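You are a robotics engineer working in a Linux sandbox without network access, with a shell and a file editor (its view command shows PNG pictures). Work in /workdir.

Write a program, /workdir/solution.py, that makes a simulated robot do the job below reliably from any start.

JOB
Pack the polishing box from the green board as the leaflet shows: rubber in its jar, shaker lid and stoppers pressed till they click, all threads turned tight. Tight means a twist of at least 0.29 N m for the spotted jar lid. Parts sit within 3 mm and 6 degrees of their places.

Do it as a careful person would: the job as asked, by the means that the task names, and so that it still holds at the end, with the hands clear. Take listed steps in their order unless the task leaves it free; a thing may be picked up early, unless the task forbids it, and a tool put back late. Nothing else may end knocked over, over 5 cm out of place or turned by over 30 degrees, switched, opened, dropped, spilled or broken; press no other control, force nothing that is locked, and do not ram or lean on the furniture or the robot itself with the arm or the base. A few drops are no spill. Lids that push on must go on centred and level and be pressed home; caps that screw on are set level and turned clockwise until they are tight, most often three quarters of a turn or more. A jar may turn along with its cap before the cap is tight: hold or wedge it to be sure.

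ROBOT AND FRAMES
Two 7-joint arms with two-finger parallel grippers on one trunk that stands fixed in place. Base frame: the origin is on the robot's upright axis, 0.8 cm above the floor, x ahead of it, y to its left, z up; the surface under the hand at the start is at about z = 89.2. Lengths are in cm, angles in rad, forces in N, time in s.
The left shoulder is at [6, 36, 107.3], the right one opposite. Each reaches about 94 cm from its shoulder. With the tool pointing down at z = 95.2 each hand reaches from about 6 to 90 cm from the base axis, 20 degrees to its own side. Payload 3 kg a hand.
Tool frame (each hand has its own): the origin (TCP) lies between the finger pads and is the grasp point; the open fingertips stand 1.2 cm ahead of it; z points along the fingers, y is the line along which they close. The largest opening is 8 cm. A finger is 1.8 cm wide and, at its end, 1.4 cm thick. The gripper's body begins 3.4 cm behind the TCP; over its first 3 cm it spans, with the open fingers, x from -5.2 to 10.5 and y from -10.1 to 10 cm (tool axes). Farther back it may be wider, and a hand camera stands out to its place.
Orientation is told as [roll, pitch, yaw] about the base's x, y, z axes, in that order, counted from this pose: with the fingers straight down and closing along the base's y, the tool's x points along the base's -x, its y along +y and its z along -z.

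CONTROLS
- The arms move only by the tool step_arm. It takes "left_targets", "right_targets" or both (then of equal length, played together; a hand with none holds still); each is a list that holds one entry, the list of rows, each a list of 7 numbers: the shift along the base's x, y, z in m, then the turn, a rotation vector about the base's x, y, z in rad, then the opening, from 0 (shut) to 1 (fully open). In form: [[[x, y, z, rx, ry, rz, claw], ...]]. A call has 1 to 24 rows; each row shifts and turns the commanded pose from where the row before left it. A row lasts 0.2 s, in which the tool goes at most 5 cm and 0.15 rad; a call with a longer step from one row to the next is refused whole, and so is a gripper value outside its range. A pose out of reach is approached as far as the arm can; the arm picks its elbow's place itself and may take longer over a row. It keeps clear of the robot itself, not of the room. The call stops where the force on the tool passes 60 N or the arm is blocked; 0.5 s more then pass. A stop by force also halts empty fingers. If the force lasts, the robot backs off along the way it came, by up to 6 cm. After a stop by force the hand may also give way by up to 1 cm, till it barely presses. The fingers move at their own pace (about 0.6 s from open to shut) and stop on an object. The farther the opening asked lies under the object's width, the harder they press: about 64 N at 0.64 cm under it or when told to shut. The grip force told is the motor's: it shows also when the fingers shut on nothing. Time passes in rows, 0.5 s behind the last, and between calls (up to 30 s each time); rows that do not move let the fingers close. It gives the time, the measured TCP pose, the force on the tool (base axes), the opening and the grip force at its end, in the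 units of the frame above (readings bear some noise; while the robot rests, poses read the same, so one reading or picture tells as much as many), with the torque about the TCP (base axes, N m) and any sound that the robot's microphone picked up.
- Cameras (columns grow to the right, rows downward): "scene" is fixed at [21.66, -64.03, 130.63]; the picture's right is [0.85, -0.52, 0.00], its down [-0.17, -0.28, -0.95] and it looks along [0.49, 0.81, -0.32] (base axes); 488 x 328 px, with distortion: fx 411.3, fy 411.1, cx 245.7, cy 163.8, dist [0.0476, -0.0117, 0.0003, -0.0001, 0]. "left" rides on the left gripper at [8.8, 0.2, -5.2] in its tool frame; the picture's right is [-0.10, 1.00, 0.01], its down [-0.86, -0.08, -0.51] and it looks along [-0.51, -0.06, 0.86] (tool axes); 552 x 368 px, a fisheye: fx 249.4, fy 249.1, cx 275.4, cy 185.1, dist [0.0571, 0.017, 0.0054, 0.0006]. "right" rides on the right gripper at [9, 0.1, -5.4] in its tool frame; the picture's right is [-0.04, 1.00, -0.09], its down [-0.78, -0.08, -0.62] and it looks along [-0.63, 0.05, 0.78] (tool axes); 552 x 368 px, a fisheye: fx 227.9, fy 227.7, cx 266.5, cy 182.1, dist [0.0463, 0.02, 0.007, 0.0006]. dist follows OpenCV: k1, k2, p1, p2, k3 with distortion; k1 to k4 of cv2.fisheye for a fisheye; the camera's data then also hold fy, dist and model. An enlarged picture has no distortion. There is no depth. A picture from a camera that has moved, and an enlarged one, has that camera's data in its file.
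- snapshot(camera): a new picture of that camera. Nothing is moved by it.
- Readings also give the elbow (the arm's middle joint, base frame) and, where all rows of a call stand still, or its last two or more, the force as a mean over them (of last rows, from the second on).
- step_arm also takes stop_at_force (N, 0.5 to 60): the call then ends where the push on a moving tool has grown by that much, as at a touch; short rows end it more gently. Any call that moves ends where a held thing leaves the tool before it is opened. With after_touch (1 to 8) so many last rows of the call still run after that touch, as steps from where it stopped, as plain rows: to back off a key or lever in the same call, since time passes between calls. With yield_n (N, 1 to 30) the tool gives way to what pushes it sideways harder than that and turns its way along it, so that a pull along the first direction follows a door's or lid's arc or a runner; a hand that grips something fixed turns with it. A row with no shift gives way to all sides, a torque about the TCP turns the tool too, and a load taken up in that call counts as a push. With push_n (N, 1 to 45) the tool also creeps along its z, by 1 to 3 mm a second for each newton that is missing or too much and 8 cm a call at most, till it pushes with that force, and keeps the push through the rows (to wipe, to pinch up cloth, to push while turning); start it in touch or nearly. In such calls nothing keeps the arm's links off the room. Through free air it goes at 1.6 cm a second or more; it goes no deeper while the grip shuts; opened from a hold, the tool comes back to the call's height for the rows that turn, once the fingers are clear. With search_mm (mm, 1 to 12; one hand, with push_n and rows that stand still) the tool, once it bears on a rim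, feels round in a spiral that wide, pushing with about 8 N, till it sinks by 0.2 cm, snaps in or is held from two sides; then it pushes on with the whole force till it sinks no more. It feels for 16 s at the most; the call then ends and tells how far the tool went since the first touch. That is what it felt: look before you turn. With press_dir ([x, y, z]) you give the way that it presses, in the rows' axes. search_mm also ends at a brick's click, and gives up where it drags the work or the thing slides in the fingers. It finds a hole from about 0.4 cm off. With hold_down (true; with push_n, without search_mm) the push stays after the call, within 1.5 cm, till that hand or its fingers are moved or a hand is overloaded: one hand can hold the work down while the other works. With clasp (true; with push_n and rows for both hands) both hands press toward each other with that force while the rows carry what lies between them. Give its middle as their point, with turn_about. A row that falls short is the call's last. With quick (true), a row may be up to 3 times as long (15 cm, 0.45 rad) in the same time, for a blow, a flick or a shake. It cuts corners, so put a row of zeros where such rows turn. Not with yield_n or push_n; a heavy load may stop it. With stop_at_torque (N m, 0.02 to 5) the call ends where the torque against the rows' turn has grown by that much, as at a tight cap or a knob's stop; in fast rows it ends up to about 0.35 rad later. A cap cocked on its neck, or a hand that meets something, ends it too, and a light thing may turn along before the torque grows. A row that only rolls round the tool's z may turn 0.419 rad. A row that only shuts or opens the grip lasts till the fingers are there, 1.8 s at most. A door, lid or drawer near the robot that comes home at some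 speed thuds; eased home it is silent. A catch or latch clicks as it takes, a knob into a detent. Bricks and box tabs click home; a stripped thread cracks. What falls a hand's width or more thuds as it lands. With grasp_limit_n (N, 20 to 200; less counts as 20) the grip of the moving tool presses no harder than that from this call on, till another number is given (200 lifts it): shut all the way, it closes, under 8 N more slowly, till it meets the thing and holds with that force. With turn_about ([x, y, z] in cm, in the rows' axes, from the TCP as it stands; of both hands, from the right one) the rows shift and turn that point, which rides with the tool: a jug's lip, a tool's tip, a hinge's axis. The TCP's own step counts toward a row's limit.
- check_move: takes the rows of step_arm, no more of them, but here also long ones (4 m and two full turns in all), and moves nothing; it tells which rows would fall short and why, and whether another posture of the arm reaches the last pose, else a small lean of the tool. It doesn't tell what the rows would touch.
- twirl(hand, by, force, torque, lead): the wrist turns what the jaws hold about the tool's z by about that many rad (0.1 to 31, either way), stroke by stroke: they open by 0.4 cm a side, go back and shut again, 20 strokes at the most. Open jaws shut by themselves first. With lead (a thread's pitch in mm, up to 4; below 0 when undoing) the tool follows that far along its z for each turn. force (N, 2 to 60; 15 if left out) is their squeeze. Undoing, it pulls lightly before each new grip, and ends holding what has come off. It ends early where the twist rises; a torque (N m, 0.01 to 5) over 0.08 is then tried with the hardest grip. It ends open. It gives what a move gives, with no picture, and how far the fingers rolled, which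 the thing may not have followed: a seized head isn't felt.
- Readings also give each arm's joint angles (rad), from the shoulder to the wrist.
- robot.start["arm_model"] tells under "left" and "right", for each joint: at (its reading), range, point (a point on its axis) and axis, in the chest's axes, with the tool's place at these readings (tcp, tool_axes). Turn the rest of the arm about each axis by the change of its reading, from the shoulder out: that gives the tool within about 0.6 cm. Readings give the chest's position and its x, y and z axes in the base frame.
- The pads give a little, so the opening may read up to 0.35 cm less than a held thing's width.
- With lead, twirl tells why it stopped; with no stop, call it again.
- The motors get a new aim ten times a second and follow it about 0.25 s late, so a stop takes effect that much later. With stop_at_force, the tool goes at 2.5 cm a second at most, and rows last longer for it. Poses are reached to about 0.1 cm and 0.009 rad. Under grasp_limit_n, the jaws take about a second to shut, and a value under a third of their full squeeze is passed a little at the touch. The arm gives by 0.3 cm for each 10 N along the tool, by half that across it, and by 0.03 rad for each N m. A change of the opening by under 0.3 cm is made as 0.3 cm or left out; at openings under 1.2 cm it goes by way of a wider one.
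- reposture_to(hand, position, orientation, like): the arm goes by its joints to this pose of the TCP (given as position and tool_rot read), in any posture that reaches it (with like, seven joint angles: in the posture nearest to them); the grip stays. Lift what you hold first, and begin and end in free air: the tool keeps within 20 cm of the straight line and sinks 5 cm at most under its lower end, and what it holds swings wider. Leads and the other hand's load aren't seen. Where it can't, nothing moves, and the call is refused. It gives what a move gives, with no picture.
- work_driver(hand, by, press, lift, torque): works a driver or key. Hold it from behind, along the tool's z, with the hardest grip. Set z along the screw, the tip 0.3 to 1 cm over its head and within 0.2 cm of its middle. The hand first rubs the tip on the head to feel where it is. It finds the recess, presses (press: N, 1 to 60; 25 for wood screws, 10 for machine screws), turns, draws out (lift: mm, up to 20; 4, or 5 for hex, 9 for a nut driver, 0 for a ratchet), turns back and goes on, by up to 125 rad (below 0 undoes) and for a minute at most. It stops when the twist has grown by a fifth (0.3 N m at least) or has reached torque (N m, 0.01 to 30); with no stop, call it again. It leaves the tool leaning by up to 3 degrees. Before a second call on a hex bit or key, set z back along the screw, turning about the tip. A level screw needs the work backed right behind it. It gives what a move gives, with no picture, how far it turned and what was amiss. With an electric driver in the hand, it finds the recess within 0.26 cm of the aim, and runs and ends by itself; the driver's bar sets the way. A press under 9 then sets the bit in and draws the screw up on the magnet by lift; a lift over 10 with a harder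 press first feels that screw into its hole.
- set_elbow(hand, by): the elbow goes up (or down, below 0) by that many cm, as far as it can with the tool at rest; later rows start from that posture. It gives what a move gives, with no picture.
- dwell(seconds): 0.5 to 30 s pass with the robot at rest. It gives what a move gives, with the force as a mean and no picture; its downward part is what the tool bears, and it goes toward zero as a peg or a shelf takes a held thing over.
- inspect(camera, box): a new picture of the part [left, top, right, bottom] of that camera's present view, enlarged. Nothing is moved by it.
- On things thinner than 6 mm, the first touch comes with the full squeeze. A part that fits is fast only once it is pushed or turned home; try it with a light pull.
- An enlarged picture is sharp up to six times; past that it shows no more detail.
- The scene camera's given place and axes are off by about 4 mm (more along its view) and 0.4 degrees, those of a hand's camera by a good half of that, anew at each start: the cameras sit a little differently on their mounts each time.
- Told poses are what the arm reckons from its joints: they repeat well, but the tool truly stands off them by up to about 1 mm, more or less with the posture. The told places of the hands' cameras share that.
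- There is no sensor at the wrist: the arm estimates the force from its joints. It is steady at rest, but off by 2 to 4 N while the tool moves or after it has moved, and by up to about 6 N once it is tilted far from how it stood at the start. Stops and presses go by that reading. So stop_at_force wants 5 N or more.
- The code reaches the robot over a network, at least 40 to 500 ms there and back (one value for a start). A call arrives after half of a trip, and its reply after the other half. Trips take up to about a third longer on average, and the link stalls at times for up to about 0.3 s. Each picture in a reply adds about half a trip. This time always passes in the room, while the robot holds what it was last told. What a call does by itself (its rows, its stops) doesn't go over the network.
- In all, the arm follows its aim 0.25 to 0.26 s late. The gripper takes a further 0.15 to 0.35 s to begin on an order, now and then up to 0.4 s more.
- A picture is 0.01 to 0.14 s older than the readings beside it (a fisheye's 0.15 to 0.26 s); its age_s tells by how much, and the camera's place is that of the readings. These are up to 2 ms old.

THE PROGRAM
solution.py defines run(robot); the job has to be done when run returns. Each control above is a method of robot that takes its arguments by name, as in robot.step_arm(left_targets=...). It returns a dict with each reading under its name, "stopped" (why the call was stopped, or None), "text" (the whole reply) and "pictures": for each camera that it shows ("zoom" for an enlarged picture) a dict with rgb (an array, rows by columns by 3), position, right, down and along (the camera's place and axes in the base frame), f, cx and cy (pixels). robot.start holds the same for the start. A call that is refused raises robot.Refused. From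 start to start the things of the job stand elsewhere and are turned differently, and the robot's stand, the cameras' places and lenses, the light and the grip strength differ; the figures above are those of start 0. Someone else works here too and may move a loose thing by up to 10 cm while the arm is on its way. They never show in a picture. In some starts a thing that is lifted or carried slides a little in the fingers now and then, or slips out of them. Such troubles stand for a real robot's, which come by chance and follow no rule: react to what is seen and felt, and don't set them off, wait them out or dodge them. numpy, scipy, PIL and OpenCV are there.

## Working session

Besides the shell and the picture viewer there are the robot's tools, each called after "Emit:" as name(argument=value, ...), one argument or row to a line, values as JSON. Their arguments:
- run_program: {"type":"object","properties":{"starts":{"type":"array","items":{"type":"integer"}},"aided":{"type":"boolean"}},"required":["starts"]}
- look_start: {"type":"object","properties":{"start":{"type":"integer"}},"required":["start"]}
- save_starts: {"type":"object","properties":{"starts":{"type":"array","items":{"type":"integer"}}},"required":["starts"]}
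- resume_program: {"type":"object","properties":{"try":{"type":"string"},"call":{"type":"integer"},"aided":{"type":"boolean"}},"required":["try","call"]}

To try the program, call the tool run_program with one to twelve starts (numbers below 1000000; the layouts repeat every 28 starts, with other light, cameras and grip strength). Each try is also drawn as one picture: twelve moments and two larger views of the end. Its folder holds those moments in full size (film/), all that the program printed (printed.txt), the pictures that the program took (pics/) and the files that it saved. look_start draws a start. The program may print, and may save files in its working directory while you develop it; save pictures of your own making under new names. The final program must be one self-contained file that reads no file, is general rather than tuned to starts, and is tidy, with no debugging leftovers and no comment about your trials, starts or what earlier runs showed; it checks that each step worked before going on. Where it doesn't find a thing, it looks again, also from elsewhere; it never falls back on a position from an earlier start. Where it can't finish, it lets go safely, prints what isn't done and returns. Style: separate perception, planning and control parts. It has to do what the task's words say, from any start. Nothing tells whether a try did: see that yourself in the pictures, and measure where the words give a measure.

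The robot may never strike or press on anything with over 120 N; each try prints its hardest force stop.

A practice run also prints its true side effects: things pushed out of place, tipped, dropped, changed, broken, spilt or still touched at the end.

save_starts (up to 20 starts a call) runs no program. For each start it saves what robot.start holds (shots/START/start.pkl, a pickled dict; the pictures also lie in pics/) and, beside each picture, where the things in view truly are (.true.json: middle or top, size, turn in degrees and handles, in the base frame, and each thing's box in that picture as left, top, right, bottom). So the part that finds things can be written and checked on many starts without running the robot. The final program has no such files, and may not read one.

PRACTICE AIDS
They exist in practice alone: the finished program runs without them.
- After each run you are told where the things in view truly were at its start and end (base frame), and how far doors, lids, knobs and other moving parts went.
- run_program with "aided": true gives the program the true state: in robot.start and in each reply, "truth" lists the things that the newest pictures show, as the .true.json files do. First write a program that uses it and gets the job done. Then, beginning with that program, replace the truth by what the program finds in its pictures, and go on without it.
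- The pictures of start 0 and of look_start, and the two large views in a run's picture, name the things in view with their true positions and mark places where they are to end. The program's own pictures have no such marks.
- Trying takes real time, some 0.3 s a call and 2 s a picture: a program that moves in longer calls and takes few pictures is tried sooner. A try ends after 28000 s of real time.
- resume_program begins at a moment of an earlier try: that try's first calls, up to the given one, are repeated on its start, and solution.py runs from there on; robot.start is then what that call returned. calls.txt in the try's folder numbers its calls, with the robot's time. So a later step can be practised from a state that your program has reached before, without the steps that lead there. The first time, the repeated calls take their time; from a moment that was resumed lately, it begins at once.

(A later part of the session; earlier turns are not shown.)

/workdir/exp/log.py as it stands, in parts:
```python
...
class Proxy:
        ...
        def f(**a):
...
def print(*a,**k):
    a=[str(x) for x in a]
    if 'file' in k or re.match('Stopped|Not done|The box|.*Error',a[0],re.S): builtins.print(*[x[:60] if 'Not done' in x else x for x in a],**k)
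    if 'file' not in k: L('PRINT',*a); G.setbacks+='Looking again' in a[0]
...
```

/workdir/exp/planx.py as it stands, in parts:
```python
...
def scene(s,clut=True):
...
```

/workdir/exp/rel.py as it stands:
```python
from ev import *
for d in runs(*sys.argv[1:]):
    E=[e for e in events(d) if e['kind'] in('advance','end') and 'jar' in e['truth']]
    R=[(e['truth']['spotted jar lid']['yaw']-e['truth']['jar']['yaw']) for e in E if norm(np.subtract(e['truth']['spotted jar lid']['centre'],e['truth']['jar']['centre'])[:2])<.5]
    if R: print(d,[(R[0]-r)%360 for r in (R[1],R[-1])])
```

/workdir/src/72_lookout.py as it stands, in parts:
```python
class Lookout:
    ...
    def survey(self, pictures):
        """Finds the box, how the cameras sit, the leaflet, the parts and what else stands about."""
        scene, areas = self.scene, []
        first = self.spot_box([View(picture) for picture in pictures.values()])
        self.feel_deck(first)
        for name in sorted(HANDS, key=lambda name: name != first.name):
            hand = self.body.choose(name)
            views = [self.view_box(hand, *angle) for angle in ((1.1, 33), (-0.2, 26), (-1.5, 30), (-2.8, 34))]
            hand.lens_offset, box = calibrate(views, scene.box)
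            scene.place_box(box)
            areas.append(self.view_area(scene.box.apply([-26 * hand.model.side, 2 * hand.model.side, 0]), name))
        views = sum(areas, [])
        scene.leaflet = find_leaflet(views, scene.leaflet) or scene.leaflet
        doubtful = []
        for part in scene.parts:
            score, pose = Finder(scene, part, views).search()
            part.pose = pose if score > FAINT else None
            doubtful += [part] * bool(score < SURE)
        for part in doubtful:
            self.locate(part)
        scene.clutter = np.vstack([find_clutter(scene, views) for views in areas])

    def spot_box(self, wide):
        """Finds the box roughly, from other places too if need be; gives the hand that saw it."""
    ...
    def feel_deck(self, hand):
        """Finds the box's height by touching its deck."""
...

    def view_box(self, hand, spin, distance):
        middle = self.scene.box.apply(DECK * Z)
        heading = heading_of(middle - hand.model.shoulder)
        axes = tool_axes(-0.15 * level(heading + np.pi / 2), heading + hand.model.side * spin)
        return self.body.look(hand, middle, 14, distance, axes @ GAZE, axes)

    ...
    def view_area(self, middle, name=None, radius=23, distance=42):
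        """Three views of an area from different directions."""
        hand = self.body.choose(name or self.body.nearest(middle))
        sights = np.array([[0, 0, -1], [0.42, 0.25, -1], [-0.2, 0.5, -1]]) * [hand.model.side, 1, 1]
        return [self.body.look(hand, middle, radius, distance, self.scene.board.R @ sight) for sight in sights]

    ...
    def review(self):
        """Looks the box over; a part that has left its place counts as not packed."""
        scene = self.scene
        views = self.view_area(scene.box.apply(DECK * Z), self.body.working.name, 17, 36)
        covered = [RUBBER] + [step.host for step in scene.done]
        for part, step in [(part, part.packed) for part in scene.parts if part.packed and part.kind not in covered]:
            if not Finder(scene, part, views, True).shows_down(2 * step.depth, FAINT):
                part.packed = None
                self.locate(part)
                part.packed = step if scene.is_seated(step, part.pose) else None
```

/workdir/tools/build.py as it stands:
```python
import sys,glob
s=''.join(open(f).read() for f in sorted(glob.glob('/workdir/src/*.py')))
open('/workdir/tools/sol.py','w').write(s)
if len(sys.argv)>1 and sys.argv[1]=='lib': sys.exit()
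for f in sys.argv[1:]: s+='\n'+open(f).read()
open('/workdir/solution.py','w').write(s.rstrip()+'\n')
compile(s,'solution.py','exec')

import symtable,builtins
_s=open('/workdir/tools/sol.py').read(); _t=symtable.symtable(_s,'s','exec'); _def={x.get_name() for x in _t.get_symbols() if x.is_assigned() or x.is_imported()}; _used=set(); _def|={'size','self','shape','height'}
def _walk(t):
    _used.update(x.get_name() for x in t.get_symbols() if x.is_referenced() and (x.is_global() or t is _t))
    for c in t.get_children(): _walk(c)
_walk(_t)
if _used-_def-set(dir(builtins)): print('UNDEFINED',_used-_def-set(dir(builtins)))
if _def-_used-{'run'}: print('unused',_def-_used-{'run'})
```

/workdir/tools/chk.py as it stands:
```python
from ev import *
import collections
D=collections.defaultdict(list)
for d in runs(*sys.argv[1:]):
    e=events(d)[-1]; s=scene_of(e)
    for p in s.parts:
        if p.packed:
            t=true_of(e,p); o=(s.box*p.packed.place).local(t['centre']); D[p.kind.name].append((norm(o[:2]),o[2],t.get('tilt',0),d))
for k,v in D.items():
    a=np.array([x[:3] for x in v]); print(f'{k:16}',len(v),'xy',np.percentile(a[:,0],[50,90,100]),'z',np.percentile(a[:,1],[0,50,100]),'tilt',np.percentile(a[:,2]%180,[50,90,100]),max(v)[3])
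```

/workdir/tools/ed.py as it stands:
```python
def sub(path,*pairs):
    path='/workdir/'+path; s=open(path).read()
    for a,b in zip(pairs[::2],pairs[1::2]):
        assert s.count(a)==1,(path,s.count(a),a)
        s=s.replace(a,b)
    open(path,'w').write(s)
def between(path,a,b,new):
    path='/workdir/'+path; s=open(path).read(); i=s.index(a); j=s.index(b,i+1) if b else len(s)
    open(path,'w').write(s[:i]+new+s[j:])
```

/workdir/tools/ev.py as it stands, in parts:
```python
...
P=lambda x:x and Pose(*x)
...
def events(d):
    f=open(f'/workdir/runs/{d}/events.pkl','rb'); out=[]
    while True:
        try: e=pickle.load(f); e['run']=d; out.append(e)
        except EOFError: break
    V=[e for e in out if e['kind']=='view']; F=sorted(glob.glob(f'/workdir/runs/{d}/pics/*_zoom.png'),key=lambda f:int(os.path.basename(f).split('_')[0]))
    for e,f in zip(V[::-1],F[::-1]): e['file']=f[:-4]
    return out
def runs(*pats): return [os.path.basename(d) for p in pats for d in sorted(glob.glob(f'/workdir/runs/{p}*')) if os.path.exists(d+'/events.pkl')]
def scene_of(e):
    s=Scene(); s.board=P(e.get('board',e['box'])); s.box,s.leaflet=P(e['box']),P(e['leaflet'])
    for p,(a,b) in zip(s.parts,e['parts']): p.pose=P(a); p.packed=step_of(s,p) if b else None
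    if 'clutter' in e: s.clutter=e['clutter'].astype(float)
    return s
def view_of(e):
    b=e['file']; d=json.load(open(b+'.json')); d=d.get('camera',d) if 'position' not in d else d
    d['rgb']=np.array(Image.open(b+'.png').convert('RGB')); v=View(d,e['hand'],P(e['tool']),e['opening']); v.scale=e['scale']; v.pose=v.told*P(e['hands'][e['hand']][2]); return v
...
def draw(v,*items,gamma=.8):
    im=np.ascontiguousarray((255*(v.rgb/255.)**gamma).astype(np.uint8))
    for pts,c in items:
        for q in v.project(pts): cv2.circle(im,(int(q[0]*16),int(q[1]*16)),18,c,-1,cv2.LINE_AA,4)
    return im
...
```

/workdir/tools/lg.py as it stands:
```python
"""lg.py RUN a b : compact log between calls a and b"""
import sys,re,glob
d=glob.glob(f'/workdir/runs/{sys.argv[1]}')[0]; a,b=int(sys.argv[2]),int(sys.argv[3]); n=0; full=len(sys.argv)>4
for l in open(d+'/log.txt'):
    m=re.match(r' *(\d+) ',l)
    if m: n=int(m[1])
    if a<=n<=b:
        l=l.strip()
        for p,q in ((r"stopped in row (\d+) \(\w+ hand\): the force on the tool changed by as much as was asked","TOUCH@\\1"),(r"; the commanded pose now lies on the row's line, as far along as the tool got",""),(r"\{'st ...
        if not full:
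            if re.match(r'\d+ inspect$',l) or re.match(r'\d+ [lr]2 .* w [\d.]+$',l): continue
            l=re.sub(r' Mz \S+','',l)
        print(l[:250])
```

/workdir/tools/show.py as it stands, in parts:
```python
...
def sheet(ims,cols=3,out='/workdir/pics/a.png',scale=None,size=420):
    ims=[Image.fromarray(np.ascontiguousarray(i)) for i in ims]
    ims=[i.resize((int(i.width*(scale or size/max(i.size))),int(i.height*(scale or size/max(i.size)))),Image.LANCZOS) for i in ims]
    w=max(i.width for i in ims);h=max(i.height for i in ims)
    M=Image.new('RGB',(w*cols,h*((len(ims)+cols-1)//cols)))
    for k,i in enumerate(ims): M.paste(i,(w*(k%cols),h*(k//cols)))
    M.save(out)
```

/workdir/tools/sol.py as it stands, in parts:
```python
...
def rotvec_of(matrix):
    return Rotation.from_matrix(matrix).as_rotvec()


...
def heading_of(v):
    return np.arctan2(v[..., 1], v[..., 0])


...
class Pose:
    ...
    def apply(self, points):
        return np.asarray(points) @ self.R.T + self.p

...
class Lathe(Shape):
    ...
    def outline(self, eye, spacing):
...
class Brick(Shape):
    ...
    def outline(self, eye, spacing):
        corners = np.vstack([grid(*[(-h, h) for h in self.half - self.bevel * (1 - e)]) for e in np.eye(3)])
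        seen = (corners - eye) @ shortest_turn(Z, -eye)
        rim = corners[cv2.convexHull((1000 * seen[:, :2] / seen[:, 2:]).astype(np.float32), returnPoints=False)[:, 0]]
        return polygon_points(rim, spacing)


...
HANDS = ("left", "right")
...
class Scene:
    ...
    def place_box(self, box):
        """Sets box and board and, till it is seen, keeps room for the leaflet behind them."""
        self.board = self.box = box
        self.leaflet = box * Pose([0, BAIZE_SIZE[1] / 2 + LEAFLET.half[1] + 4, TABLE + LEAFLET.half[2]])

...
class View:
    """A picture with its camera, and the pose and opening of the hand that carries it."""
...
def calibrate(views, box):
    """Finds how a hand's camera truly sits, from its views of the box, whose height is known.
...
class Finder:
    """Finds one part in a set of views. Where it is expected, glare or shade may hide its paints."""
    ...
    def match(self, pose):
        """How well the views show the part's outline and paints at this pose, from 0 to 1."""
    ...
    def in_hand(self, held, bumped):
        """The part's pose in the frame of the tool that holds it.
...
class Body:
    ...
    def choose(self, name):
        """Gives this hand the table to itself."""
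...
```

```bash
cd /workdir && ./py tools/sm.py 040; ./py tools/chk.py 040; ./py exp/rel.py 040 | tr '\n' ' '; grep -l leant runs/040*/log.txt
```

```text
== 040_start128
 doubt cork block; doubt stopper;. | . | 164 lid r[43,40] rest | 192 lid r[40,37] g48 0.74 | 291 shaker l[7,8]s | 318 lid l[0,0]s | 347 stick r[0,0,45,-45] rest | . | . | . | . | . | . | . | 531 stopper l[45,-23,45,-45] rest | . | 593 brush r[-7,-8] !The box is packed. | END 623 1209.5 cpu 155.1310209
== 040_start129
 doubt shaker; doubt brush;. | . | 114 lid l[5,15] g54 0.05 0.05 0.64 | . | . | 341 stick l[0,0,45,-45] rest !shellac stick has turned in fingers. | 376 stick l[0,0,45,-45] rest !shellac stick has turned in fingers. | 413 stick l[0,0,45,-45] rest !shellac stick has turned in fingers. | 457 stick l[0,0,45,-45] rest | 490 stick r[45,-45]s F2.78s F2.87s F2.91 | 540 block r[-23,68,0,0] rest | . | . | . | . | . | . | . | 734 brush r[-7,-8] !The box is packed. | END 769 1304.4 cpu 146.2570210
== 040_start130
. | . | 90 lid l[-8,-8]s g62 0.64 | . | . | 225 block l[0,0] rest | 253 oil r[7,8] rest | 287 polish r[7,8] rest | . | 343 block l[0,0]? | . | . | . | . | 465 stopper r[45,-23,30,-60] rest | . | 523 stopper l[45,-23,30,-60] rest | . | 581 brush l[7,8] !The box is packed. | END 614 1104.3 cpu 128.9686540
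== 040_start131
 doubt stopper;. | . | 108 lid l[0,0] g58 0.85 | . | 216 lid l[0,0]s | 247 stick l[12,0,45,-45] rest !shellac stick has shifted. | 252 stick r[0,0,45,-45] rest | 281 stick r[45,-45]s | . | . | . | 378 spirit r[0,0,45,-45] rest | . | . | . | 480 stopper r[45,-23,-23,67] rest | . | 544 brush l[-7,-7] !The box is packed. | END 574 1062.6 cpu 125.1641262
== 040_start132
 doubt stopper; doubt stopper;. | . | 139 lid l[7,8] g52 0.61 | . | . | 279 spirit r[7,8] rest | 316 polish l[8,8] rest | . | . | . | . | . | 448 stopper l[8,8]s | . | 502 stopper r[45,-23,23,-68] rest | . | 561 brush l[7,8] !The box is packed. | END 592 1078.2 cpu 134.1144920
== 040_start133
 doubt shaker lid; doubt stopper;. | . | 115 lid l[7,8] g30 0.66 | . | . | 240 stick l[7,8,45,-45] rest !shellac stick was missed. | 263 oil r[7,8] rest | 292 stick l[0,0,45,-45] rest | . | . | . | . | . | . | . | 472 stopper r[9,60]? | 511 brush r[-8,-7] !The box is packed. | END 543 1109.1 cpu 115.6543007
== 040_start134
. | . | 94 lid l[33,30] g40 -0.0 1.16 | . | . | 274 stick l[0,0,52,-38] rest | 309 stick r[45,-45]s | . | . | . | . | . | . | . | 497 brush l[-8,-8] !The box is packed. | END 529 953.8 cpu 95.987746858
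== 040_start135
 doubt shaker lid;. | . | 99 lid l[6,23] g64 0.73 | . | . | 232 polish r[7,8] rest | 261 stick r[43,-45]s | 286 block r[0,0,-23,68] rest | 313 block r[-23,68]s | . | . | . | . | 437 stopper l[0,0]s | . | 496 brush l[7,8] !The box is packed. | END 529 938.9 cpu 120.33489234
== 040_start136
 doubt shellac stick; doubt stopper;. | . | 110 lid l[7,8]s g53 0.59 | . | . | 250 stick l[7,8,45,-45] rest | . | . | . | . | . | . | . | . | 468 brush l[-7,-8] !The box is packed. | END 500 883.0 cpu 111.97077216
== 040_start137
. | . | 94 lid l[0,0] g58 0.54 | . | . | 231 polish r[7,8] rest | . | . | . | . | . | . | . | . | 456 brush l[22,22] !The box is packed. | END 490 933.0 cpu 96.321925649
== 040_start138
. | . | 93 lid l[0,0] g59 0.87 | . | 197 lid l[7,8]s | 227 stick r[8,8,45,-45] rest | . | . | . | . | . | . | . | 414 stopper r[45,-23,-23,68] rest | . | 471 brush l[7,8] !The box is packed. | END 506 1124.8 cpu 102.3451635
== 040_start139
 doubt polish bottle; doubt shaker;. | . | 116 lid l[23,23] g46 0.15 1.04 | . | . | 303 spirit r[0,0] rest | 334 block r[7,8] rest | 363 stick r[-8,-8,53,-38] rest | . | 412 block l[0,0]? | . | . | . | . | . | . | 591 brush l[8,8] !The box is packed. | END 623 1236.6 cpu 114.0606776
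spirit bottle    12 xy [0.1  0.15 0.18] z [-0.1  -0.01  0.01] tilt [0. 0. 0.] 040_start131
oil bottle       12 xy [0.08 0.13 0.16] z [-0.1  -0.01  0.01] tilt [0. 0. 0.] 040_start131
polish bottle    12 xy [0.09 0.12 0.14] z [-0.1  -0.01  0.01] tilt [0. 0. 0.] 040_start134
spotted jar lid  12 xy [0.12 0.16 0.18] z [-0.43 -0.39 -0.31] tilt [0. 0. 0.] 040_start128
cork block       12 xy [0.09 0.13 0.14] z [-0.1  -0.01  0.01] tilt [0. 0. 0.] 040_start132
shellac stick    12 xy [0.06 0.11 0.16] z [-0.1  -0.01  0.01] tilt [0. 0. 0.] 040_start135
shaker           12 xy [0.05 0.08 0.16] z [-0.1  -0.01  0.01] tilt [0. 0. 0.] 040_start138
jar              12 xy [0.12 0.16 0.18] z [-0.1  -0.01  0.01] tilt [0. 0. 0.] 040_start128
shaker lid       12 xy [0.05 0.08 0.16] z [-0.27 -0.21 -0.17] tilt [0. 0. 0.] 040_start138
brush            12 xy [0.1  0.21 0.24] z [-0.15 -0.06 -0.04] tilt [0. 2. 3.] 040_start133
rubber           12 xy [0.24 0.42 0.43] z [0.   0.06 0.1 ] tilt [0. 0. 2.] 040_start138
stopper          36 xy [0.09 0.14 0.18] z [-0.3  -0.21 -0.19] tilt [0. 0. 0.] 040_start131
040_start128 [269.0, 269.0] 040_start129 [270.0, 270.0] 040_start130 [270.0, 270.0] 040_start131 [271.0, 271.0] 040_start132 [270.0, 270.0] 040_start133 [270.0, 270.0] 040_start134 [270.0, 270.0] 040_start135 [271.0, 271.0] 040_start136 [262.0, 262.0] 040_start137 [271.0, 271.0] 040_start138 [271.0, 271.0] 040_start139 [269.0, 269.0] 
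```

```bash
cd /workdir && ./py tools/lg.py 040_start129 341 378 | cut -c1-260; echo ......; ./py tools/lg.py 040_start129 490 540 | cut -c1-260
```

```text
341 l5 [56.6,-5.32,100.94] [0,0,-1.56] F [-1,-1,1] w 0
< press None shaker lid: [56.54,-5.37,97.71] tilt 0 err [-0.06,0.03,0.21] tt 0
> advance =========== [shellac stick] call 341 t 511 cpu 72
> run shellac stick: [52.23,-25.24,91.38] tilt 90 err [-0.07,0.06,0.08] tt 90 left leans [0,0,45,-45] w 1.3 at [1.3,0,1.8] cost 6.1 to [41.44,-3.59,90.16] rest
343 l14 [50.54,-24.61,106.23] [0,0,-0.36] F [-1,-3,-2] w 4.3
345 l8 [50.56,-24.59,94.45] [0,0,-0.36] F [0,-2,1] w 4.3
348 l10 [50.63,-24.68,92.72] [0,0,-0.38] F [0,-2,2] w 4.3 sf
349 l3 [50.63,-24.68,92.72] [0,0,-0.38] F [0,-2,2] w 1.17 {grasp_limit_n: 45}
< take shellac stick: [52.33,-25.3,91.35] tilt 90 err [0.03,0,0.05] tt 90
350 l6 [50.64,-24.67,95.45] [0,0,-0.38] F [-1,-2,0] w 1.17   shellac stick@[52.3,-25.3,94.1] y70 t90
351 l21 [40.54,-2.03,93.97] [0,0,-1.04] F [-1,-1,2] w 1.17   shellac stick@[41.5,-3.6,92.6] y56 t90
< regard shellac stick: [40.81,-2.38,91.35] tilt 44 err [-0.69,1.22,-1.25] tt 90 match 1.08
< sighted_place [0,0,0]
> set_aside
353 l6 [40.5,-2.02,97.57] [0,0,-1.04] F [-1,-1,0] w 1.17   shellac stick@[41.4,-3.5,96.2] y57 t90
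354 l23 [50.51,-24.63,95.12] [0,0,-0.35] F [-2,-1,1] w 1.17   shellac stick@[52.2,-25.2,93.7] y111 t90
< regard shellac stick: [50.94,-24.73,92.5] tilt 44 err [-1.26,0.47,-1.2] tt 90 match 1.05
< sighted_place [0,0,0]
356 l5 [50.5,-24.61,93.61] [0,0,-0.36] F [-1,-3,1] w 1.17   shellac stick@[52.2,-25.2,92.2] y109 t90
< regard shellac stick: [50.93,-24.72,90.99] tilt 44 err [-1.27,0.48,-1.21] tt 90 match 0.89
< sighted_place [0,0,0]
> lower [50.54,-24.61,92.68]
358 l17 [50.52,-24.6,92.71] [0,0,-0.36] F [0,-1,0] w 1.17 sf TOUCH@12 shellac stick@[52.2,-25.2,91.3] y68 t90
< lower True left 0.03
360 l3 [50.54,-24.57,94.73] [0,0,-0.36] F [0,-1,0] w 3.17
361 l6 [50.56,-24.55,106.22] [0,0,-0.36] F [1,-1,1] w 3.17
! run the shellac stick has turned in the fingers
PRINT Looking again: the shellac stick has turned in the fingers.
363 l14 [52.08,-3.58,119.29] [0.22,-0.13,-1.07] F [-2,-1,-2] w 0.01
< follow_box [60.46,-7.04,90.71] true [60.5,-7,93.2] board [60.63,-6.97,90.71] true [60.7,-7.1,91.4]
> locate shellac stick: [51.03,-24.71,90.06] tilt 44 err [-1.17,0.49,-1.24] tt 90
366 l24 [38.02,52.11,122.35] [0,0,0] F [0,-1,-1] w 0.01
367 l1 [38.01,52.08,122.35] [0,0,0] F [0,-1,-1] w 0.01
369 r18 [59.19,-25.06,113.05] [0,0.5,0] F [-2,2,2] w 0
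372 r9 [48.02,-35,111.95] [0.47,0.16,-0.31] F [-2,1,0] w 0
375 r13 [48.23,-15.02,112.22] [-0.47,0.16,0.3] F [1,0,-2] w 0
< locate shellac stick: [52.21,-25.24,91.33] tilt 90 err [0.01,-0.04,0.03] tt 90
> advance =========== [shellac stick] call 376 t 571 cpu 79
377 r18 [37.79,-52.14,122.23] [0,-0.01,0] F [0,1,-3] w 0
> run shellac stick: [52.21,-25.24,91.33] tilt 90 err [0.01,-0.04,0.03] tt 90 left leans [0,0,45,-45] w 1.3 at [1.3,0,1.8] cost 8 to [35.99,-19.67,90.16] rest
......
< locate shellac stick: [35.88,-19.62,90.14] tilt 90 err [-0.02,-0.02,0.04] tt 90
> advance =========== [shellac stick] call 490 t 775 cpu 99
> run shellac stick: [35.88,-19.62,90.14] tilt 90 err [-0.02,-0.02,0.04] tt 90 right leans [45,-45] w 1.3 at [-1.2,0,3.25] cost 3.4 to [57.49,-16.81,95.31] SEAT
492 r20 [34.35,-16.98,106.65] [0,0.78,2.09] F [1,2,0] w 4.32
494 r9 [34.3,-16.98,93] [0,0.78,2.09] F [2,1,0] w 4.32
497 r12 [34.33,-16.72,91.33] [0,0.78,2.09] F [1,0,1] w 4.32 sf
498 r3 [34.32,-16.72,91.34] [0,0.78,2.09] F [0,1,1] w 1.15 {grasp_limit_n: 45}
< take shellac stick: [35.88,-19.54,90.16] tilt 90 err [-0.02,0.06,0.06] tt 90
499 r12 [34.24,-16.75,100.24] [0,0.78,2.09] F [0,0,-2] w 1.15   shellac stick@[35.8,-19.6,99] y112 t90
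500 r16 [58.54,-17.39,103.77] [0,-0.79,2.81] F [-2,3,-2] w 1.15   shellac stick@[57.4,-17,100.6] y161 t0
< regard shellac stick: [57.36,-17.03,100.52] tilt 0 err [-0.04,-0.03,-0.08] tt 0 match 0.92
< sighted_place [0.39,-0.14,0]
502 r4 [59.09,-17.24,102.42] [0,-0.79,2.83] F [-3,2,0] w 1.15   shellac stick@[57.9,-16.9,99.2] y162 t0
< regard shellac stick: [57.9,-16.99,99.25] tilt 0 err [0,0.01,-0.05] tt 0 match 0.89
< sighted_place [0,0,0]
506 r2 [58.65,-17.15,102.48] [0,-0.79,2.81] F [-2,2,-1] w 1.15   shellac stick@[57.5,-16.8,99.2] y161 t0
< regard shellac stick: [57.47,-16.79,99.23] tilt 0 err [0.07,0.01,0.03] tt 0 match 0.93
< sighted_place [0,0,0]
> lower [58.65,-17.16,98.56]
508 r24 [58.65,-17.18,101.49] [0,-0.79,2.81] F [-2,2,0] w 1.15 sf TOUCH@9 shellac stick@[57.5,-16.8,98.3] y161 t0
509 r4 [58.52,-17.05,101.34] [0.01,-0.79,2.78] F [-3,-4,6] w 1.17 {push_n: 12,search_mm: 3} went: [-0.15,0.13,-0.15] shellac stick@[57.2,-16.6,98.3] y160 t2
< lower False left 2.78
510 r6 [58.44,-16.91,102.6] [0,-0.79,2.79] F [-2,0,-4] w 1.17   shellac stick@[57.2,-16.5,99.5] y160 t2
< regard shellac stick: [57.27,-16.54,99.47] tilt 0 err [0.07,-0.04,-0.03] tt 2 match 0.85
< sighted_place [0,0,0]
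512 r2 [58.67,-17.13,102.37] [0,-0.79,2.81] F [-3,0,-3] w 1.17   shellac stick@[57.4,-16.7,99.3] y161 t2
< regard shellac stick: [57.5,-16.78,99.29] tilt 0 err [0.1,-0.08,-0.01] tt 2 match 0.77
< sighted_place [0,0,0]
> lower [58.66,-17.16,98.39]
514 r24 [58.59,-17.11,101.35] [0,-0.79,2.81] F [-3,0,0] w 1.17 sf TOUCH@9 shellac stick@[57.3,-16.7,98.3] y161 t2
515 r4 [58.76,-17.29,101.26] [-0.01,-0.79,2.82] F [0,6,8] w 1.17 {push_n: 12,search_mm: 3} went: [0.13,-0.14,-0.06] shellac stick@[57.3,-16.7,98.3] y161 t6
< lower False left 2.87
516 r6 [58.6,-17.44,102.39] [0,-0.79,2.8] F [-4,1,-2] w 1.17   shellac stick@[57.1,-16.9,99.4] y160 t6
< regard shellac stick: [57.42,-17.07,99.31] tilt 0 err [0.32,-0.17,-0.09] tt 6 match 0.59
< sighted_place [0,0,0]
518 r2 [58.65,-17.21,102.28] [0,-0.79,2.8] F [-4,0,-2] w 1.17   shellac stick@[57.2,-16.7,99.3] y160 t5
< regard shellac stick: [57.02,-16.64,99.35] tilt 11 err [-0.18,0.06,0.05] tt 5 match 0.79
< sighted_place [0,0,0]
520 r3 [58.53,-17.17,102.52] [0,-0.59,2.81] F [-3,1,-2] w 1.17   shellac stick@[57.7,-16.9,99.3] y161 t6
< regard shellac stick: [57.46,-16.82,99.2] tilt 0 err [-0.24,0.08,-0.1] tt 6 match 0.78
< sighted_place [0.32,-0.1,0]
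522 r2 [58.92,-17.19,102.41] [-0.01,-0.59,2.83] F [-3,1,-2] w 1.17   shellac stick@[58.1,-16.9,99.2] y162 t6
523 r2 [58.87,-17.28,102.51] [0,-0.59,2.82] F [-2,1,-2] w 1.17   shellac stick@[58,-17,99.3] y162 t6
< regard shellac stick: [57.8,-16.94,99.3] tilt 0 err [-0.2,0.06,0] tt 6 match 0.75
< sighted_place [0.33,-0.11,0]
> lower [58.88,-17.26,98.52]
525 r24 [58.91,-17.27,101.49] [0,-0.59,2.82] F [-1,1,0] w 1.17 sf TOUCH@9 shellac stick@[58,-17,98.2] y162 t6
526 r4 [59.14,-17.19,101.43] [0,-0.59,2.84] F [-4,1,5] w 1.17 {push_n: 12,search_mm: 3} went: [0.24,0.04,-0.04] shellac stick@[58,-16.9,98.2] y164 t2
< lower False left 2.91
527 r5 [59.12,-17.29,102.63] [0.01,-0.59,2.82] F [-2,-1,-3] w 1.17   shellac stick@[58,-17,99.4] y163 t2
< regard shellac stick: [58.03,-16.98,99.45] tilt 0 err [0.03,0.02,0.05] tt 2 match 0.80
< sighted_place [0.34,-0.11,0]
529 r2 [58.92,-17.26,102.35] [0,-0.59,2.82] F [-2,-2,-2] w 1.17   shellac stick@[57.8,-16.9,99.2] y163 t2
< regard shellac stick: [57.84,-16.93,99.17] tilt 0 err [0.04,-0.03,-0.03] tt 2 match 0.78
< sighted_place [0.34,-0.12,0]
> lower [58.91,-17.25,98.48]
531 r24 [58.93,-17.28,98.46] [0,-0.59,2.82] F [-1,1,0] w 1.17 sf TOUCH@22 shellac stick@[57.7,-16.9,95.3] y162 t1
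< lower True left -0.02
533 r3 [58.92,-17.29,100.4] [0,-0.59,2.82] F [-3,0,-3] w 3.17
534 r4 [58.93,-17.22,107.23] [0,-0.59,2.82] F [-2,1,-3] w 3.17
< run shellac stick: [57.49,-16.81,95.31] tilt 0 err [-0.31,0.09,0.01] tt 0
536 r24 [52.15,-12.85,118.87] [-0.04,-0.25,0.71] F [-1,-1,0] w 0
< follow_box [60.49,-7.01,90.71] true [60.5,-7,93.2] board [60.67,-7.06,90.71] true [60.7,-7.1,91.4]
< shows_down True [0.98,0.4]
< confirm shellac stick: [57.71,-16.83,95.31] tilt 0 err [-0.09,0.07,0.01] tt 0
> advance =========== [shellac stick] call 540 t 891 cpu 106
> advance =========== [cork block] call 540 t 891 cpu 106
> run cork block: [54.05,-39.47,90.83] tilt 90 err [-0.05,-0.07,0.03] tt 90 right leans [-23,68,0,0] w 6.6 at [0,0.62,2.08] cost 5.3 to [34.98,-23.93,91.71] rest
```

```bash
cd /workdir && ./py tools/lg.py 040_start136 120 145 | cut -c1-240; cat tools/tw.sh; bash tools/tw.sh 040_start136 | tail -30 | cut -c1-240
```

```text
120 l6 [70.04,35.51,94.81] [0,0.13,-0.34] F [-1,-2,2] w 5.46   spotted jar lid@[70,35.5,93.8] y-94 t0
121 l18 [63.24,8.99,103.89] [-0.01,0.13,-0.69] F [-1,-1,-1] w 5.46   spotted jar lid@[63.2,9,102.9] y-113 t0
< regard spotted jar lid: [63.2,9.02,102.99] tilt 0 err [0,0.02,0.09] tt 0 match 1.00
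< sighted_place [0.16,-0.04,0]
123 l5 [63.46,8.87,102.27] [-0.01,0.13,-0.69] F [0,-2,2] w 5.46   spotted jar lid@[63.5,8.9,101.3] y-113 t0
< regard spotted jar lid: [63.42,8.9,101.37] tilt 0 err [-0.08,0,0.07] tt 0 match 0.84
< sighted_place [0.15,-0.06,0]
> lower [63.43,8.85,100.69]
125 l18 [63.51,8.86,101.32] [-0.01,0.13,-0.69] F [-1,-1,2] w 5.46 sf TOUCH@10 spotted jar lid@[63.5,8.9,100.3] y-113 t3
126 l4 [63.2,9.06,100.66] [0.01,0.12,-0.64] F [4,0,7] w 5.46 {push_n: 12,search_mm: 3} went: [-0.27,0.19,-0.08] jar@[63.2,9.1,96.4] y138 t1 rubber@[63.4,8.7,96.2] y-175 t4 spotted jar lid@[63.2,9.1,99.7] y-112 t1
< lower True left -0.03
128 l3 [62.99,9.16,102.18] [0.01,0.12,-0.66] F [1,1,-1] w 7.46
129 l3 [63,9.15,106.52] [0.01,0.12,-0.66] F [1,-2,0] w 7.46
< run spotted jar lid: [63.24,8.94,99.79] tilt 0 err [-0.06,-0.16,0.09] tt 0
131 l11 [57.92,7.03,119.2] [0.04,-0.25,-0.71] F [1,-2,1] w 0
< follow_box [65.87,1.23,90.81] true [65.9,1.2,93.3] board [66.05,1.2,90.81] true [66.1,1.2,91.5]
< shows_down True [1.21,0.36]
< confirm spotted jar lid: [63.34,8.97,99.79] tilt 0 err [0.04,-0.13,0.09] tt 0
> advance =========== [spotted jar lid] call 134 t 260 cpu 61
> screw spotted jar lid: [63.34,8.97,99.79] tilt 0 err [0.04,-0.13,0.09] tt 0
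136 l24 [63.4,8.86,102.35] [0,0,1.27] F [0,0,0] w 7.38
138 l7 [63.25,8.94,100.67] [0,0,1.27] F [-2,-2,2] w 7.38 sf
139 l3 [63.25,8.93,100.67] [0,0,1.28] F [-2,-2,2] w 5.46 {grasp_limit_n: 200}
< take_lid grip 53.3
140 l5 [63.3,8.86,100.63] [0,-0.01,0.78] F [-4,1,16] w 5.46 {push_n: 18}  jar@[63.4,8.9,96.4] y132 t0 rubber@[63.5,8.5,96.2] y179 t4 spotted jar lid@[63.4,8.9,99.7] y-140 t0
141 l5 [63.35,8.87,100.59] [0,-0.01,0.28] F [-6,3,18] w 5.46 {push_n: 18}
142 l5 [63.35,8.91,100.56] [0,-0.01,-0.23] F [-2,0,18] w 5.46 {push_n: 18}
143 l5 [63.36,8.91,100.54] [0.01,0,-0.72] F [-2,1,19] w 5.46 {push_n: 18}  spotted jar lid@[63.5,8.8,99.6] y134 t0
144 l5 [63.37,8.9,100.52] [0.01,0,-1.23] F [-1,1,18] w 5.46 {push_n: 18}
145 l5 [63.41,8.95,100.5] [0.01,0.01,-1.72] F [-3,1,17] w 5.46 {push_n: 18}
#!/bin/bash
grep -h "stop_at_torque\|< tighten\|BOX\|PRINT\|Error\|heard" /workdir/runs/$1*/log.txt | sed 's/{.stop_at_torque[^}]*}//; s/stopped in row \([0-9]*\).*/STOP\1/; s/ [a-z ]*[0-9]*@.*//; s/SW.*//; s/^ *//' | cut -c1-150
< wedge BOX -16 [-0.29, -0.91, -0.02] [0.0, 2.0, 22.0] [64.72, 8.55, 100.86]
< tighten 0.59 [0.0, 0.0, -25.0] rel 208.0
BOX [0.29, 0.24, 0.31, 0.53, 0.43, 0.45, 0.52, 0.66, 0.63, 0.62, 0.58, 0.87]
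249 435s l4 [61.88, 2.09, 99.31] [0.02, -0.01, -1.39] F [-6.0, 2.0, 42.0] Mz 0.3 w 0.0 {'push_n': 45.0} heard:
414 727s l4 [71.52, 8.07, 104.2] [0.01, -0.01, -1.22] F [-2.0, 0.0, 23.0] Mz 0.26 w 0.0 {'push_n': 25} heard: snap
438 772s r13 [70.26, 0.95, 104.18] [0.0, 0.0, 1.22] F [-2.0, 0.0, -1.0] Mz 0.09 w 0.03 {'stop_at_force': 6.0} heard: snap|STOP13
467 818s r4 [69.17, -5.65, 104.1] [-0.01, -0.01, 1.23] F [-2.0, -3.0, 23.0] Mz 0.19 w 0.0 {'push_n': 25} heard: snap
PRINT The box is packed.
```

```bash
cd /workdir && cat > /tmp/a.py <<'EOF'
from ev import *
E=events('040_start129')
last=None
for e in E:
    b=P(e['box']); k=(round(b.p[0],2),round(b.p[1],2),round(np.degrees(heading_of(b.R[:,0])),2))
    if k!=last: t=e['truth'].get('fitted polishing box'); print(e['n'],k,t['centre'],t['yaw'],e.get('stack'))
    last=k
V=[e for e in E if e['kind']=='view']
ims=[]
for e in V:
    if e['n'] in (352,355):
        v=view_of(e); s=scene_of(e); p=s.parts[e['part']]; f=Finder(s,p,[v],True); h=P(e['held']); h2=f.in_hand(h,False)
        print(e['n'],f.match(v.tool*h),f.match(v.tool*h2))
        ims.append(draw(v,(f.outline(v,v.tool*h)[0],(0,255,0)),(f.outline(v,v.tool*h2)[0],(255,0,0))))
sheet(ims)
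EOF
./py /tmp/a.py; cat tools/show.py
```

```text
4 (np.float64(60.0), np.float64(-7.0), np.float64(-108.0)) [60.5, -6.9, 93.2] -108.0 ['survey']
9 (np.float64(60.86), np.float64(-6.81), np.float64(-107.66)) [60.5, -6.9, 93.2] -108.0 ['survey']
21 (np.float64(60.48), np.float64(-6.89), np.float64(-107.99)) [60.5, -6.9, 93.2] -108.0 ['survey']
46 (np.float64(60.46), np.float64(-6.89), np.float64(-108.8)) [60.5, -6.9, 93.2] -108.0 ['survey']
296 (np.float64(60.42), np.float64(-7.02), np.float64(-108.97)) [60.5, -7.0, 93.2] -108.0 None
370 (np.float64(60.46), np.float64(-7.04), np.float64(-108.99)) [60.5, -7.0, 93.2] -108.0 ['advance', 'locate']
407 (np.float64(60.44), np.float64(-7.03), np.float64(-109.0)) [60.5, -7.0, 93.2] -108.0 ['advance', 'locate']
451 (np.float64(60.43), np.float64(-7.04), np.float64(-109.01)) [60.5, -7.0, 93.2] -108.0 ['advance', 'locate']
540 (np.float64(60.49), np.float64(-7.01), np.float64(-108.07)) [60.5, -7.0, 93.2] -108.0 ['advance', 'confirm']
352 0.4386274721188632 1.0819015475413774
355 1.0444903752264691 1.0469500777534382
import numpy as np
from PIL import Image
def sheet(ims,cols=3,out='/workdir/pics/a.png',scale=None,size=420):
    ims=[Image.fromarray(np.ascontiguousarray(i)) for i in ims]
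    ims=[i.resize((int(i.width*(scale or size/max(i.size))),int(i.height*(scale or size/max(i.size)))),Image.LANCZOS) for i in ims]
    w=max(i.width for i in ims);h=max(i.height for i in ims)
    M=Image.new('RGB',(w*cols,h*((len(ims)+cols-1)//cols)))
    for k,i in enumerate(ims): M.paste(i,(w*(k%cols),h*(k//cols)))
    M.save(out)
```

View /workdir/pics/a.png

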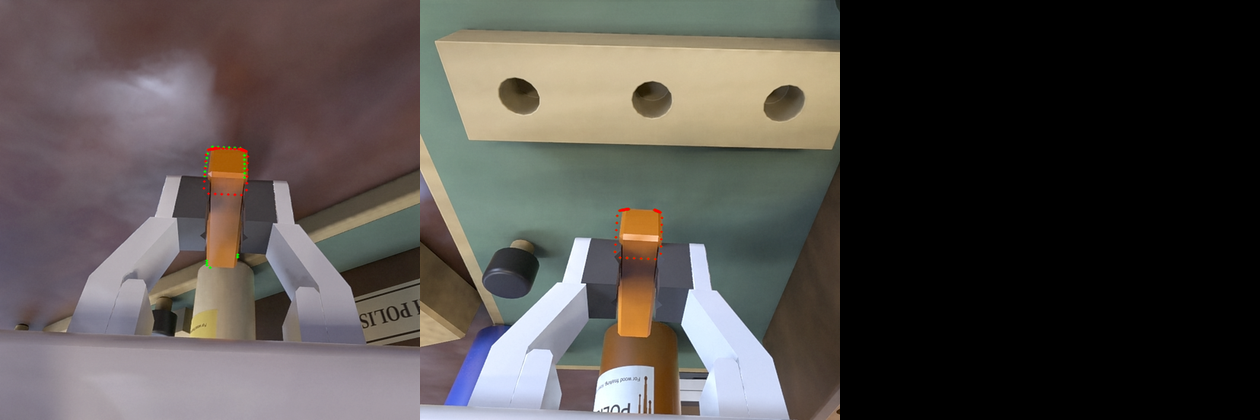

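```bash
cd /workdir && cat > /tmp/a.py <<'EOF'
from ev import *
out=[]
for d in runs('033','034','035','036','037','038','040'):
    E=events(d); last=None; K=[]
    for e in E:
        if e.get('stack') is None: break
        b=P(e['box']); k=(round(b.p[0],2),round(b.p[1],2),round(np.degrees(heading_of(b.R[:,0])),2))
        if k!=last: K.append(k)
        last=k
    if len(K)<4: continue
    o=[np.r_[P(e['hands'][h][2]).p,np.degrees(rotvec_of(P(e['hands'][h][2]).R))] for h in HANDS]
    out.append((abs(K[-1][2]-K[-2][2]),d,np.subtract(K[-1],K[-2]),o))
for x in sorted(out,key=lambda x:-x[0])[:12]: print(*x[1:3],*x[3])
print(len(out),np.percentile([x[0] for x in out],[50,90]),np.std([x[3] for x in out],0))
EOF
./py /tmp/a.py
```

```text
037_start111 [-0.03 -0.04 -1.32] [-0.13  0.01 -0.13 -0.35 -0.18  0.19] [ 0.29  0.   -0.15 -0.24 -0.78  1.17]
040_start129 [-0.02  0.   -0.81] [-0.03  0.2  -0.41  0.23 -0.46  0.89] [ 0.15 -0.02 -0.41  0.01 -0.1   0.35]
037_start98 [ 0.02 -0.02 -0.67] [-0.    0.11  0.21 -0.11  0.04 -0.24] [ 0.18 -0.12 -0.25  0.15 -0.32  0.22]
037_start96 [0.08 0.09 0.59] [ 0.09  0.13  0.13 -0.01 -0.11 -0.41] [ 0.06  0.34 -0.2  -0.01 -0.19  0.35]
038_start122 [0.   0.06 0.51] [ 0.23  0.23  0.3  -0.16 -0.19  0.43] [ 0.1   0.39 -0.09  0.27 -0.01 -0.24]
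036_start96 [0.07 0.07 0.5 ] [ 0.06  0.14  0.16  0.05 -0.05 -0.48] [-0.01  0.36 -0.17  0.06 -0.02  0.22]
036_start88 [0.09 0.14 0.49] [-0.06  0.13  0.32  0.11  0.66 -0.22] [ 0.29  0.12  0.01 -0.06 -0.01  0.23]
036_start106 [-0.16 -0.15  0.45] [ 0.26  0.12 -0.45 -0.09 -0.4   0.3 ] [ 0.1  -0.01 -0.35 -0.31 -0.12  0.14]
038_start125 [-0.05  0.   -0.44] [ 0.09  0.15 -0.33  0.09 -0.12  0.18] [ 0.08 -0.06  0.01  0.2   0.2  -0.05]
040_start128 [ 0.01  0.   -0.43] [-0.02  0.1  -0.37  0.05 -0.51  0.17] [ 0.29  0.05 -0.16 -0.24  0.    0.16]
040_start134 [ 0.04 -0.02  0.42] [ 0.2  -0.04 -0.13  0.08  0.12  0.18] [ 0.3   0.24 -0.21  0.25  0.26 -0.4 ]
036_start99 [-0.07 -0.05  0.39] [ 0.1  -0.09  0.2  -0.12 -0.07  0.31] [ 0.05 -0.01  0.14 -0.13  0.17 -0.34]
48 [0.26 0.5 ] [[0.14 0.12 0.31 0.16 0.22 0.25]
 [0.14 0.15 0.23 0.15 0.2  0.25]]
```

```bash
cd /workdir && cat > exp/cal7.py <<'EOF'
from ev import *
import sol
from multiprocessing import Pool
def one(d):
    E=events(d); V=[e for e in E if e['kind']=='view' and e['stack']==['survey']]
    if len(V)<15: return
    V=V[-14:]; res=[]
    for G in (V[:7],V[7:]):
        views=[view_of(e) for e in G]
        for v in views: v.pose=v.told
        box=P(G[0]['box']); r=[]
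        for n in (4,7):
            o,b=calibrate(views[:n],box); r.append(np.r_[b.p[:2],np.degrees(heading_of(b.R[:,0])),o.p,np.degrees(rotvec_of(o.R))])
        res.append(r)
    res=np.array(res); print(d,(res[0]-res[1])[:,:3].ravel(),res[:,:,-1].ravel(),flush=True); return res
if __name__=='__main__':
    R=np.array([r for r in Pool(2).map(one,runs(*sys.argv[1:]),1) if r is not None])
    print(np.sqrt(((R[:,0]-R[:,1])[:,:,:3]**2).mean(0))); print(R[...,3:].std((0,1)),R[...,3:].mean((0,1)))
EOF
time ./py exp/cal7.py 037 038 040
```

```text
037_start107 [-0.01 -0.02  0.01 -0.01 -0.02 -0.08] [ 0.16  0.14 -0.22 -0.31]
037_start108 [-0.    0.08  0.31 -0.    0.07  0.09] [-0.44 -0.29  0.09  0.04]
037_start109 [-0.04 -0.   -0.   -0.04 -0.   -0.  ] [-0.1  -0.09  0.15  0.15]
037_start110 [-0.03 -0.06 -0.08 -0.03 -0.05  0.  ] [ 0.12  0.04 -0.09 -0.11]
037_start111 [ 0.03  0.04  1.32  0.01  0.04 -0.  ] [ 0.19  0.02  1.17 -0.11]
037_start112 [0.16 0.06 0.12 0.15 0.06 0.14] [-0.05 -0.2   0.08 -0.02]
037_start113 [-0.05 -0.03  0.21 -0.04 -0.02  0.03] [-0.07 -0.17  0.18 -0.06]
037_start114 [-0.04 -0.12 -0.26 -0.05 -0.12 -0.17] [-0.22 -0.21 -0.2  -0.01]
037_start115 [-0.03 -0.02  0.01 -0.04 -0.02 -0.02] [-0.15 -0.17  0.06  0.07]
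037_start85 [ 0.   -0.01 -0.01 -0.   -0.01 -0.02] [0.14 0.17 0.29 0.32]
037_start96 [-0.08 -0.09 -0.59 -0.07 -0.09 -0.09] [ 0.35  0.07 -0.41 -0.26]
037_start98 [-0.02  0.02  0.67 -0.03  0.03  0.11] [-0.24 -0.02  0.22  0.01]
038_start116 [ 0.06 -0.   -0.14  0.06 -0.01  0.11] [ 0.09 -0.02  0.02  0.13]
038_start117 [-0.03 -0.01  0.09 -0.02 -0.01 -0.  ] [-0.44 -0.24  0.05  0.13]
038_start118 [ 0.06  0.06 -0.24  0.06  0.06  0.12] [-0.05 -0.22 -0.01  0.17]
038_start119 [-0.    0.05 -0.15 -0.    0.05  0.08] [-0.03 -0.    0.2   0.44]
038_start120 [-0.03  0.05 -0.07 -0.04  0.04 -0.  ] [ 0.25  0.15  0.06 -0.03]
038_start121 [-0.08 -0.21  0.03 -0.07 -0.21 -0.19] [0.16 0.16 0.21 0.05]
038_start122 [-0.   -0.05 -0.51 -0.   -0.05  0.05] [ 0.43  0.11 -0.24 -0.07]
038_start123 [-0.09  0.01  0.33 -0.09  0.02 -0.07] [-0.07  0.02  0.39  0.11]
038_start124 [-0.04 -0.04  0.01 -0.04 -0.04 -0.09] [-0.01 -0.05  0.01 -0.13]
038_start125 [ 0.05 -0.    0.44  0.06 -0.   -0.12] [-0.05  0.15  0.18 -0.05]
038_start126 [0.01 0.04 0.27 0.   0.05 0.05] [-0.2  -0.05 -0.05 -0.09]
038_start127 [ 0.06  0.   -0.35  0.06 -0.01  0.03] [-0.12 -0.17 -0.09  0.21]
040_start128 [-0.01 -0.    0.44 -0.01  0.    0.1 ] [ 0.16  0.13  0.17 -0.13]
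040_start129 [ 0.02  0.    0.81  0.04  0.01 -0.15] [ 0.35  0.08  0.89 -0.21]
040_start130 [0.03 0.01 0.11 0.03 0.01 0.03] [-0.01 -0.02  0.27  0.19]
040_start131 [ 0.09 -0.04 -0.38  0.08 -0.05 -0.01] [ 0.15 -0.04 -0.05  0.03]
040_start132 [ 0.03 -0.02  0.01  0.03 -0.02 -0.02] [-0.36 -0.27  0.05  0.15]
040_start133 [-0.01 -0.03  0.25 -0.01 -0.02 -0.07] [ 0.04  0.16  0.1  -0.07]
040_start134 [-0.04  0.02 -0.42 -0.03  0.01  0.01] [ 0.18  0.11 -0.4  -0.18]
040_start135 [-0.02  0.    0.15 -0.02  0.01  0.03] [-0.01 -0.1   0.16 -0.05]
040_start136 [ 0.05 -0.01 -0.3   0.05 -0.01  0.1 ] [0.15 0.   0.03 0.21]
040_start137 [-0.06  0.06  0.08 -0.07  0.05 -0.01] [-0.15 -0.12 -0.03 -0.08]
040_start138 [-0.2   0.04  0.17 -0.2   0.04  0.1 ] [-0.3  -0.15 -0.17 -0.06]
040_start139 [ 0.02 -0.03  0.36  0.01 -0.03  0.03] [0.   0.04 0.25 0.02]
[[0.06 0.05 0.38]
 [0.06 0.05 0.08]]
[[0.17 0.13 0.28 0.15 0.2  0.26]
 [0.17 0.13 0.28 0.14 0.14 0.15]] [[ 0.05  0.1  -0.09 -0.02 -0.06  0.04]
 [ 0.02  0.09 -0.09 -0.02  0.01 -0.01]]
real	0m27.369s
user	0m46.089s
sys	0m1.281s
```

```bash
cd /workdir && cat > /tmp/e3.py <<'EOF'
from ed import *
between('src/72_lookout.py','        scene, areas = self.scene, []','        views = sum(areas, [])','''        scene = self.scene
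        first = self.spot_box([View(picture) for picture in pictures.values()])
        self.feel_deck(first)
        areas = [self.view_side(name) for name in sorted(HANDS, key=lambda name: name != first.name)]
''')
sub('src/72_lookout.py','''    def view_box(self, hand, spin, distance):''','''    def view_side(self, name):
        """Views of this hand's side of the board; they and its views of the box also tell how its camera sits."""
        hand = self.body.choose(name)
        of_box = [self.view_box(hand, *angle) for angle in ((1.1, 33), (-0.2, 26), (-1.5, 30), (-2.8, 34))]
        views = self.view_area(self.scene.box.apply([-26 * hand.model.side, 2 * hand.model.side, 0]), name)
        hand.lens_offset, box = calibrate(of_box + views, self.scene.box)
        self.scene.place_box(box)
        for view in views:
            view.pose = view.told * hand.lens_offset
        return views

    def view_box(self, hand, spin, distance):''')
EOF
./py /tmp/e3.py; ./py tools/build.py exp/log.py; ls -t exp | head -40; grep -l in_hand exp/*.py
```

```text
cal7.py
log.py
leaf9.py
sp2.py
sp.py
st6.py
st5.py
st4.py
riv.py
st3.py
st2.py
st1.py
rub2.py
rub.py
why7.py
why6.py
screwz.py
why5.py
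screwy.py
why3.py
why4.py
planx.py
why2.py
why.py
tk.py
sw.py
inh4.py
elb.py
fa2.py
fa.py
inh3.py
rel.py
inh2.py
inh.py
dbg.py
det.py
screwx.py
clut.py
pdbg.py
h1.py
exp/inh3.py
exp/inh4.py
exp/sp.py
```

```bash
cd /workdir && cat exp/inh4.py; cat exp/inh3.py
```

```text
from ev import *
from multiprocessing import Pool
def tl(pose,t):
    a=np.degrees(angle_between(pose.axis,Z)); b=t.get('tilt',0); return min(abs(a-b),abs(180-a-b))
def one(d):
    E=[e for e in events(d) if e['kind']=='view']; first=None; out=[]; n=0
    for e in E:
        if 'take' in e['stack']: first=True; continue
        if 'regard' not in e['stack'] or not first: continue
        first=False; n+=1
        s=scene_of(e); p=s.parts[e['part']]; v=view_of(e); held=P(e['held']); pose=v.tool*held; t=true_of(e,p,pose.p)
        f=Finder(s,p,[v],True); c=np.array(t['centre']); new=v.tool*f.in_hand(held)
        if not p.kind.soft and (max(norm(pose.p-c),norm(new.p-c))>.25 or max(tl(pose,t),tl(new,t))>2.5):
            out.append(f"{d} {e['n']} {p.kind.name[-10:]} prior {pose.p-c} {tl(pose,t):.0f} m{f.match(pose):.2f} s{f.outline(v,pose)[2]:.2f} fit {new.p-c} {tl(new,t):.0f} m{f.match(new):.2f}")
    return n,out
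if __name__=='__main__':
    R=Pool(2).map(one,runs(*sys.argv[1:])); print(sum(n for n,_ in R)); print('\n'.join(sum([o for _,o in R],[])))
from ev import *
ims=[]
for a in sys.argv[1:]:
    d,n=a.split(':'); e=[e for e in events(d) if e['kind']=='view' and e['n']>=int(n)][0]
    s=scene_of(e); p=s.parts[e['part']]; v=view_of(e); held=P(e['held']); f=Finder(s,p,[v],True); new=f.in_hand(held)
    print(e['n'],[(round(f.match(v.tool*h),2),round(f.outline(v,v.tool*h)[2],2)) for h in (held,new)])
    ims+=[draw(v),draw(v,(f.outline(v,v.tool*held)[0],(0,255,0)),(f.outline(v,v.tool*new)[0],(255,0,0)))]
sheet(ims,cols=2)
```

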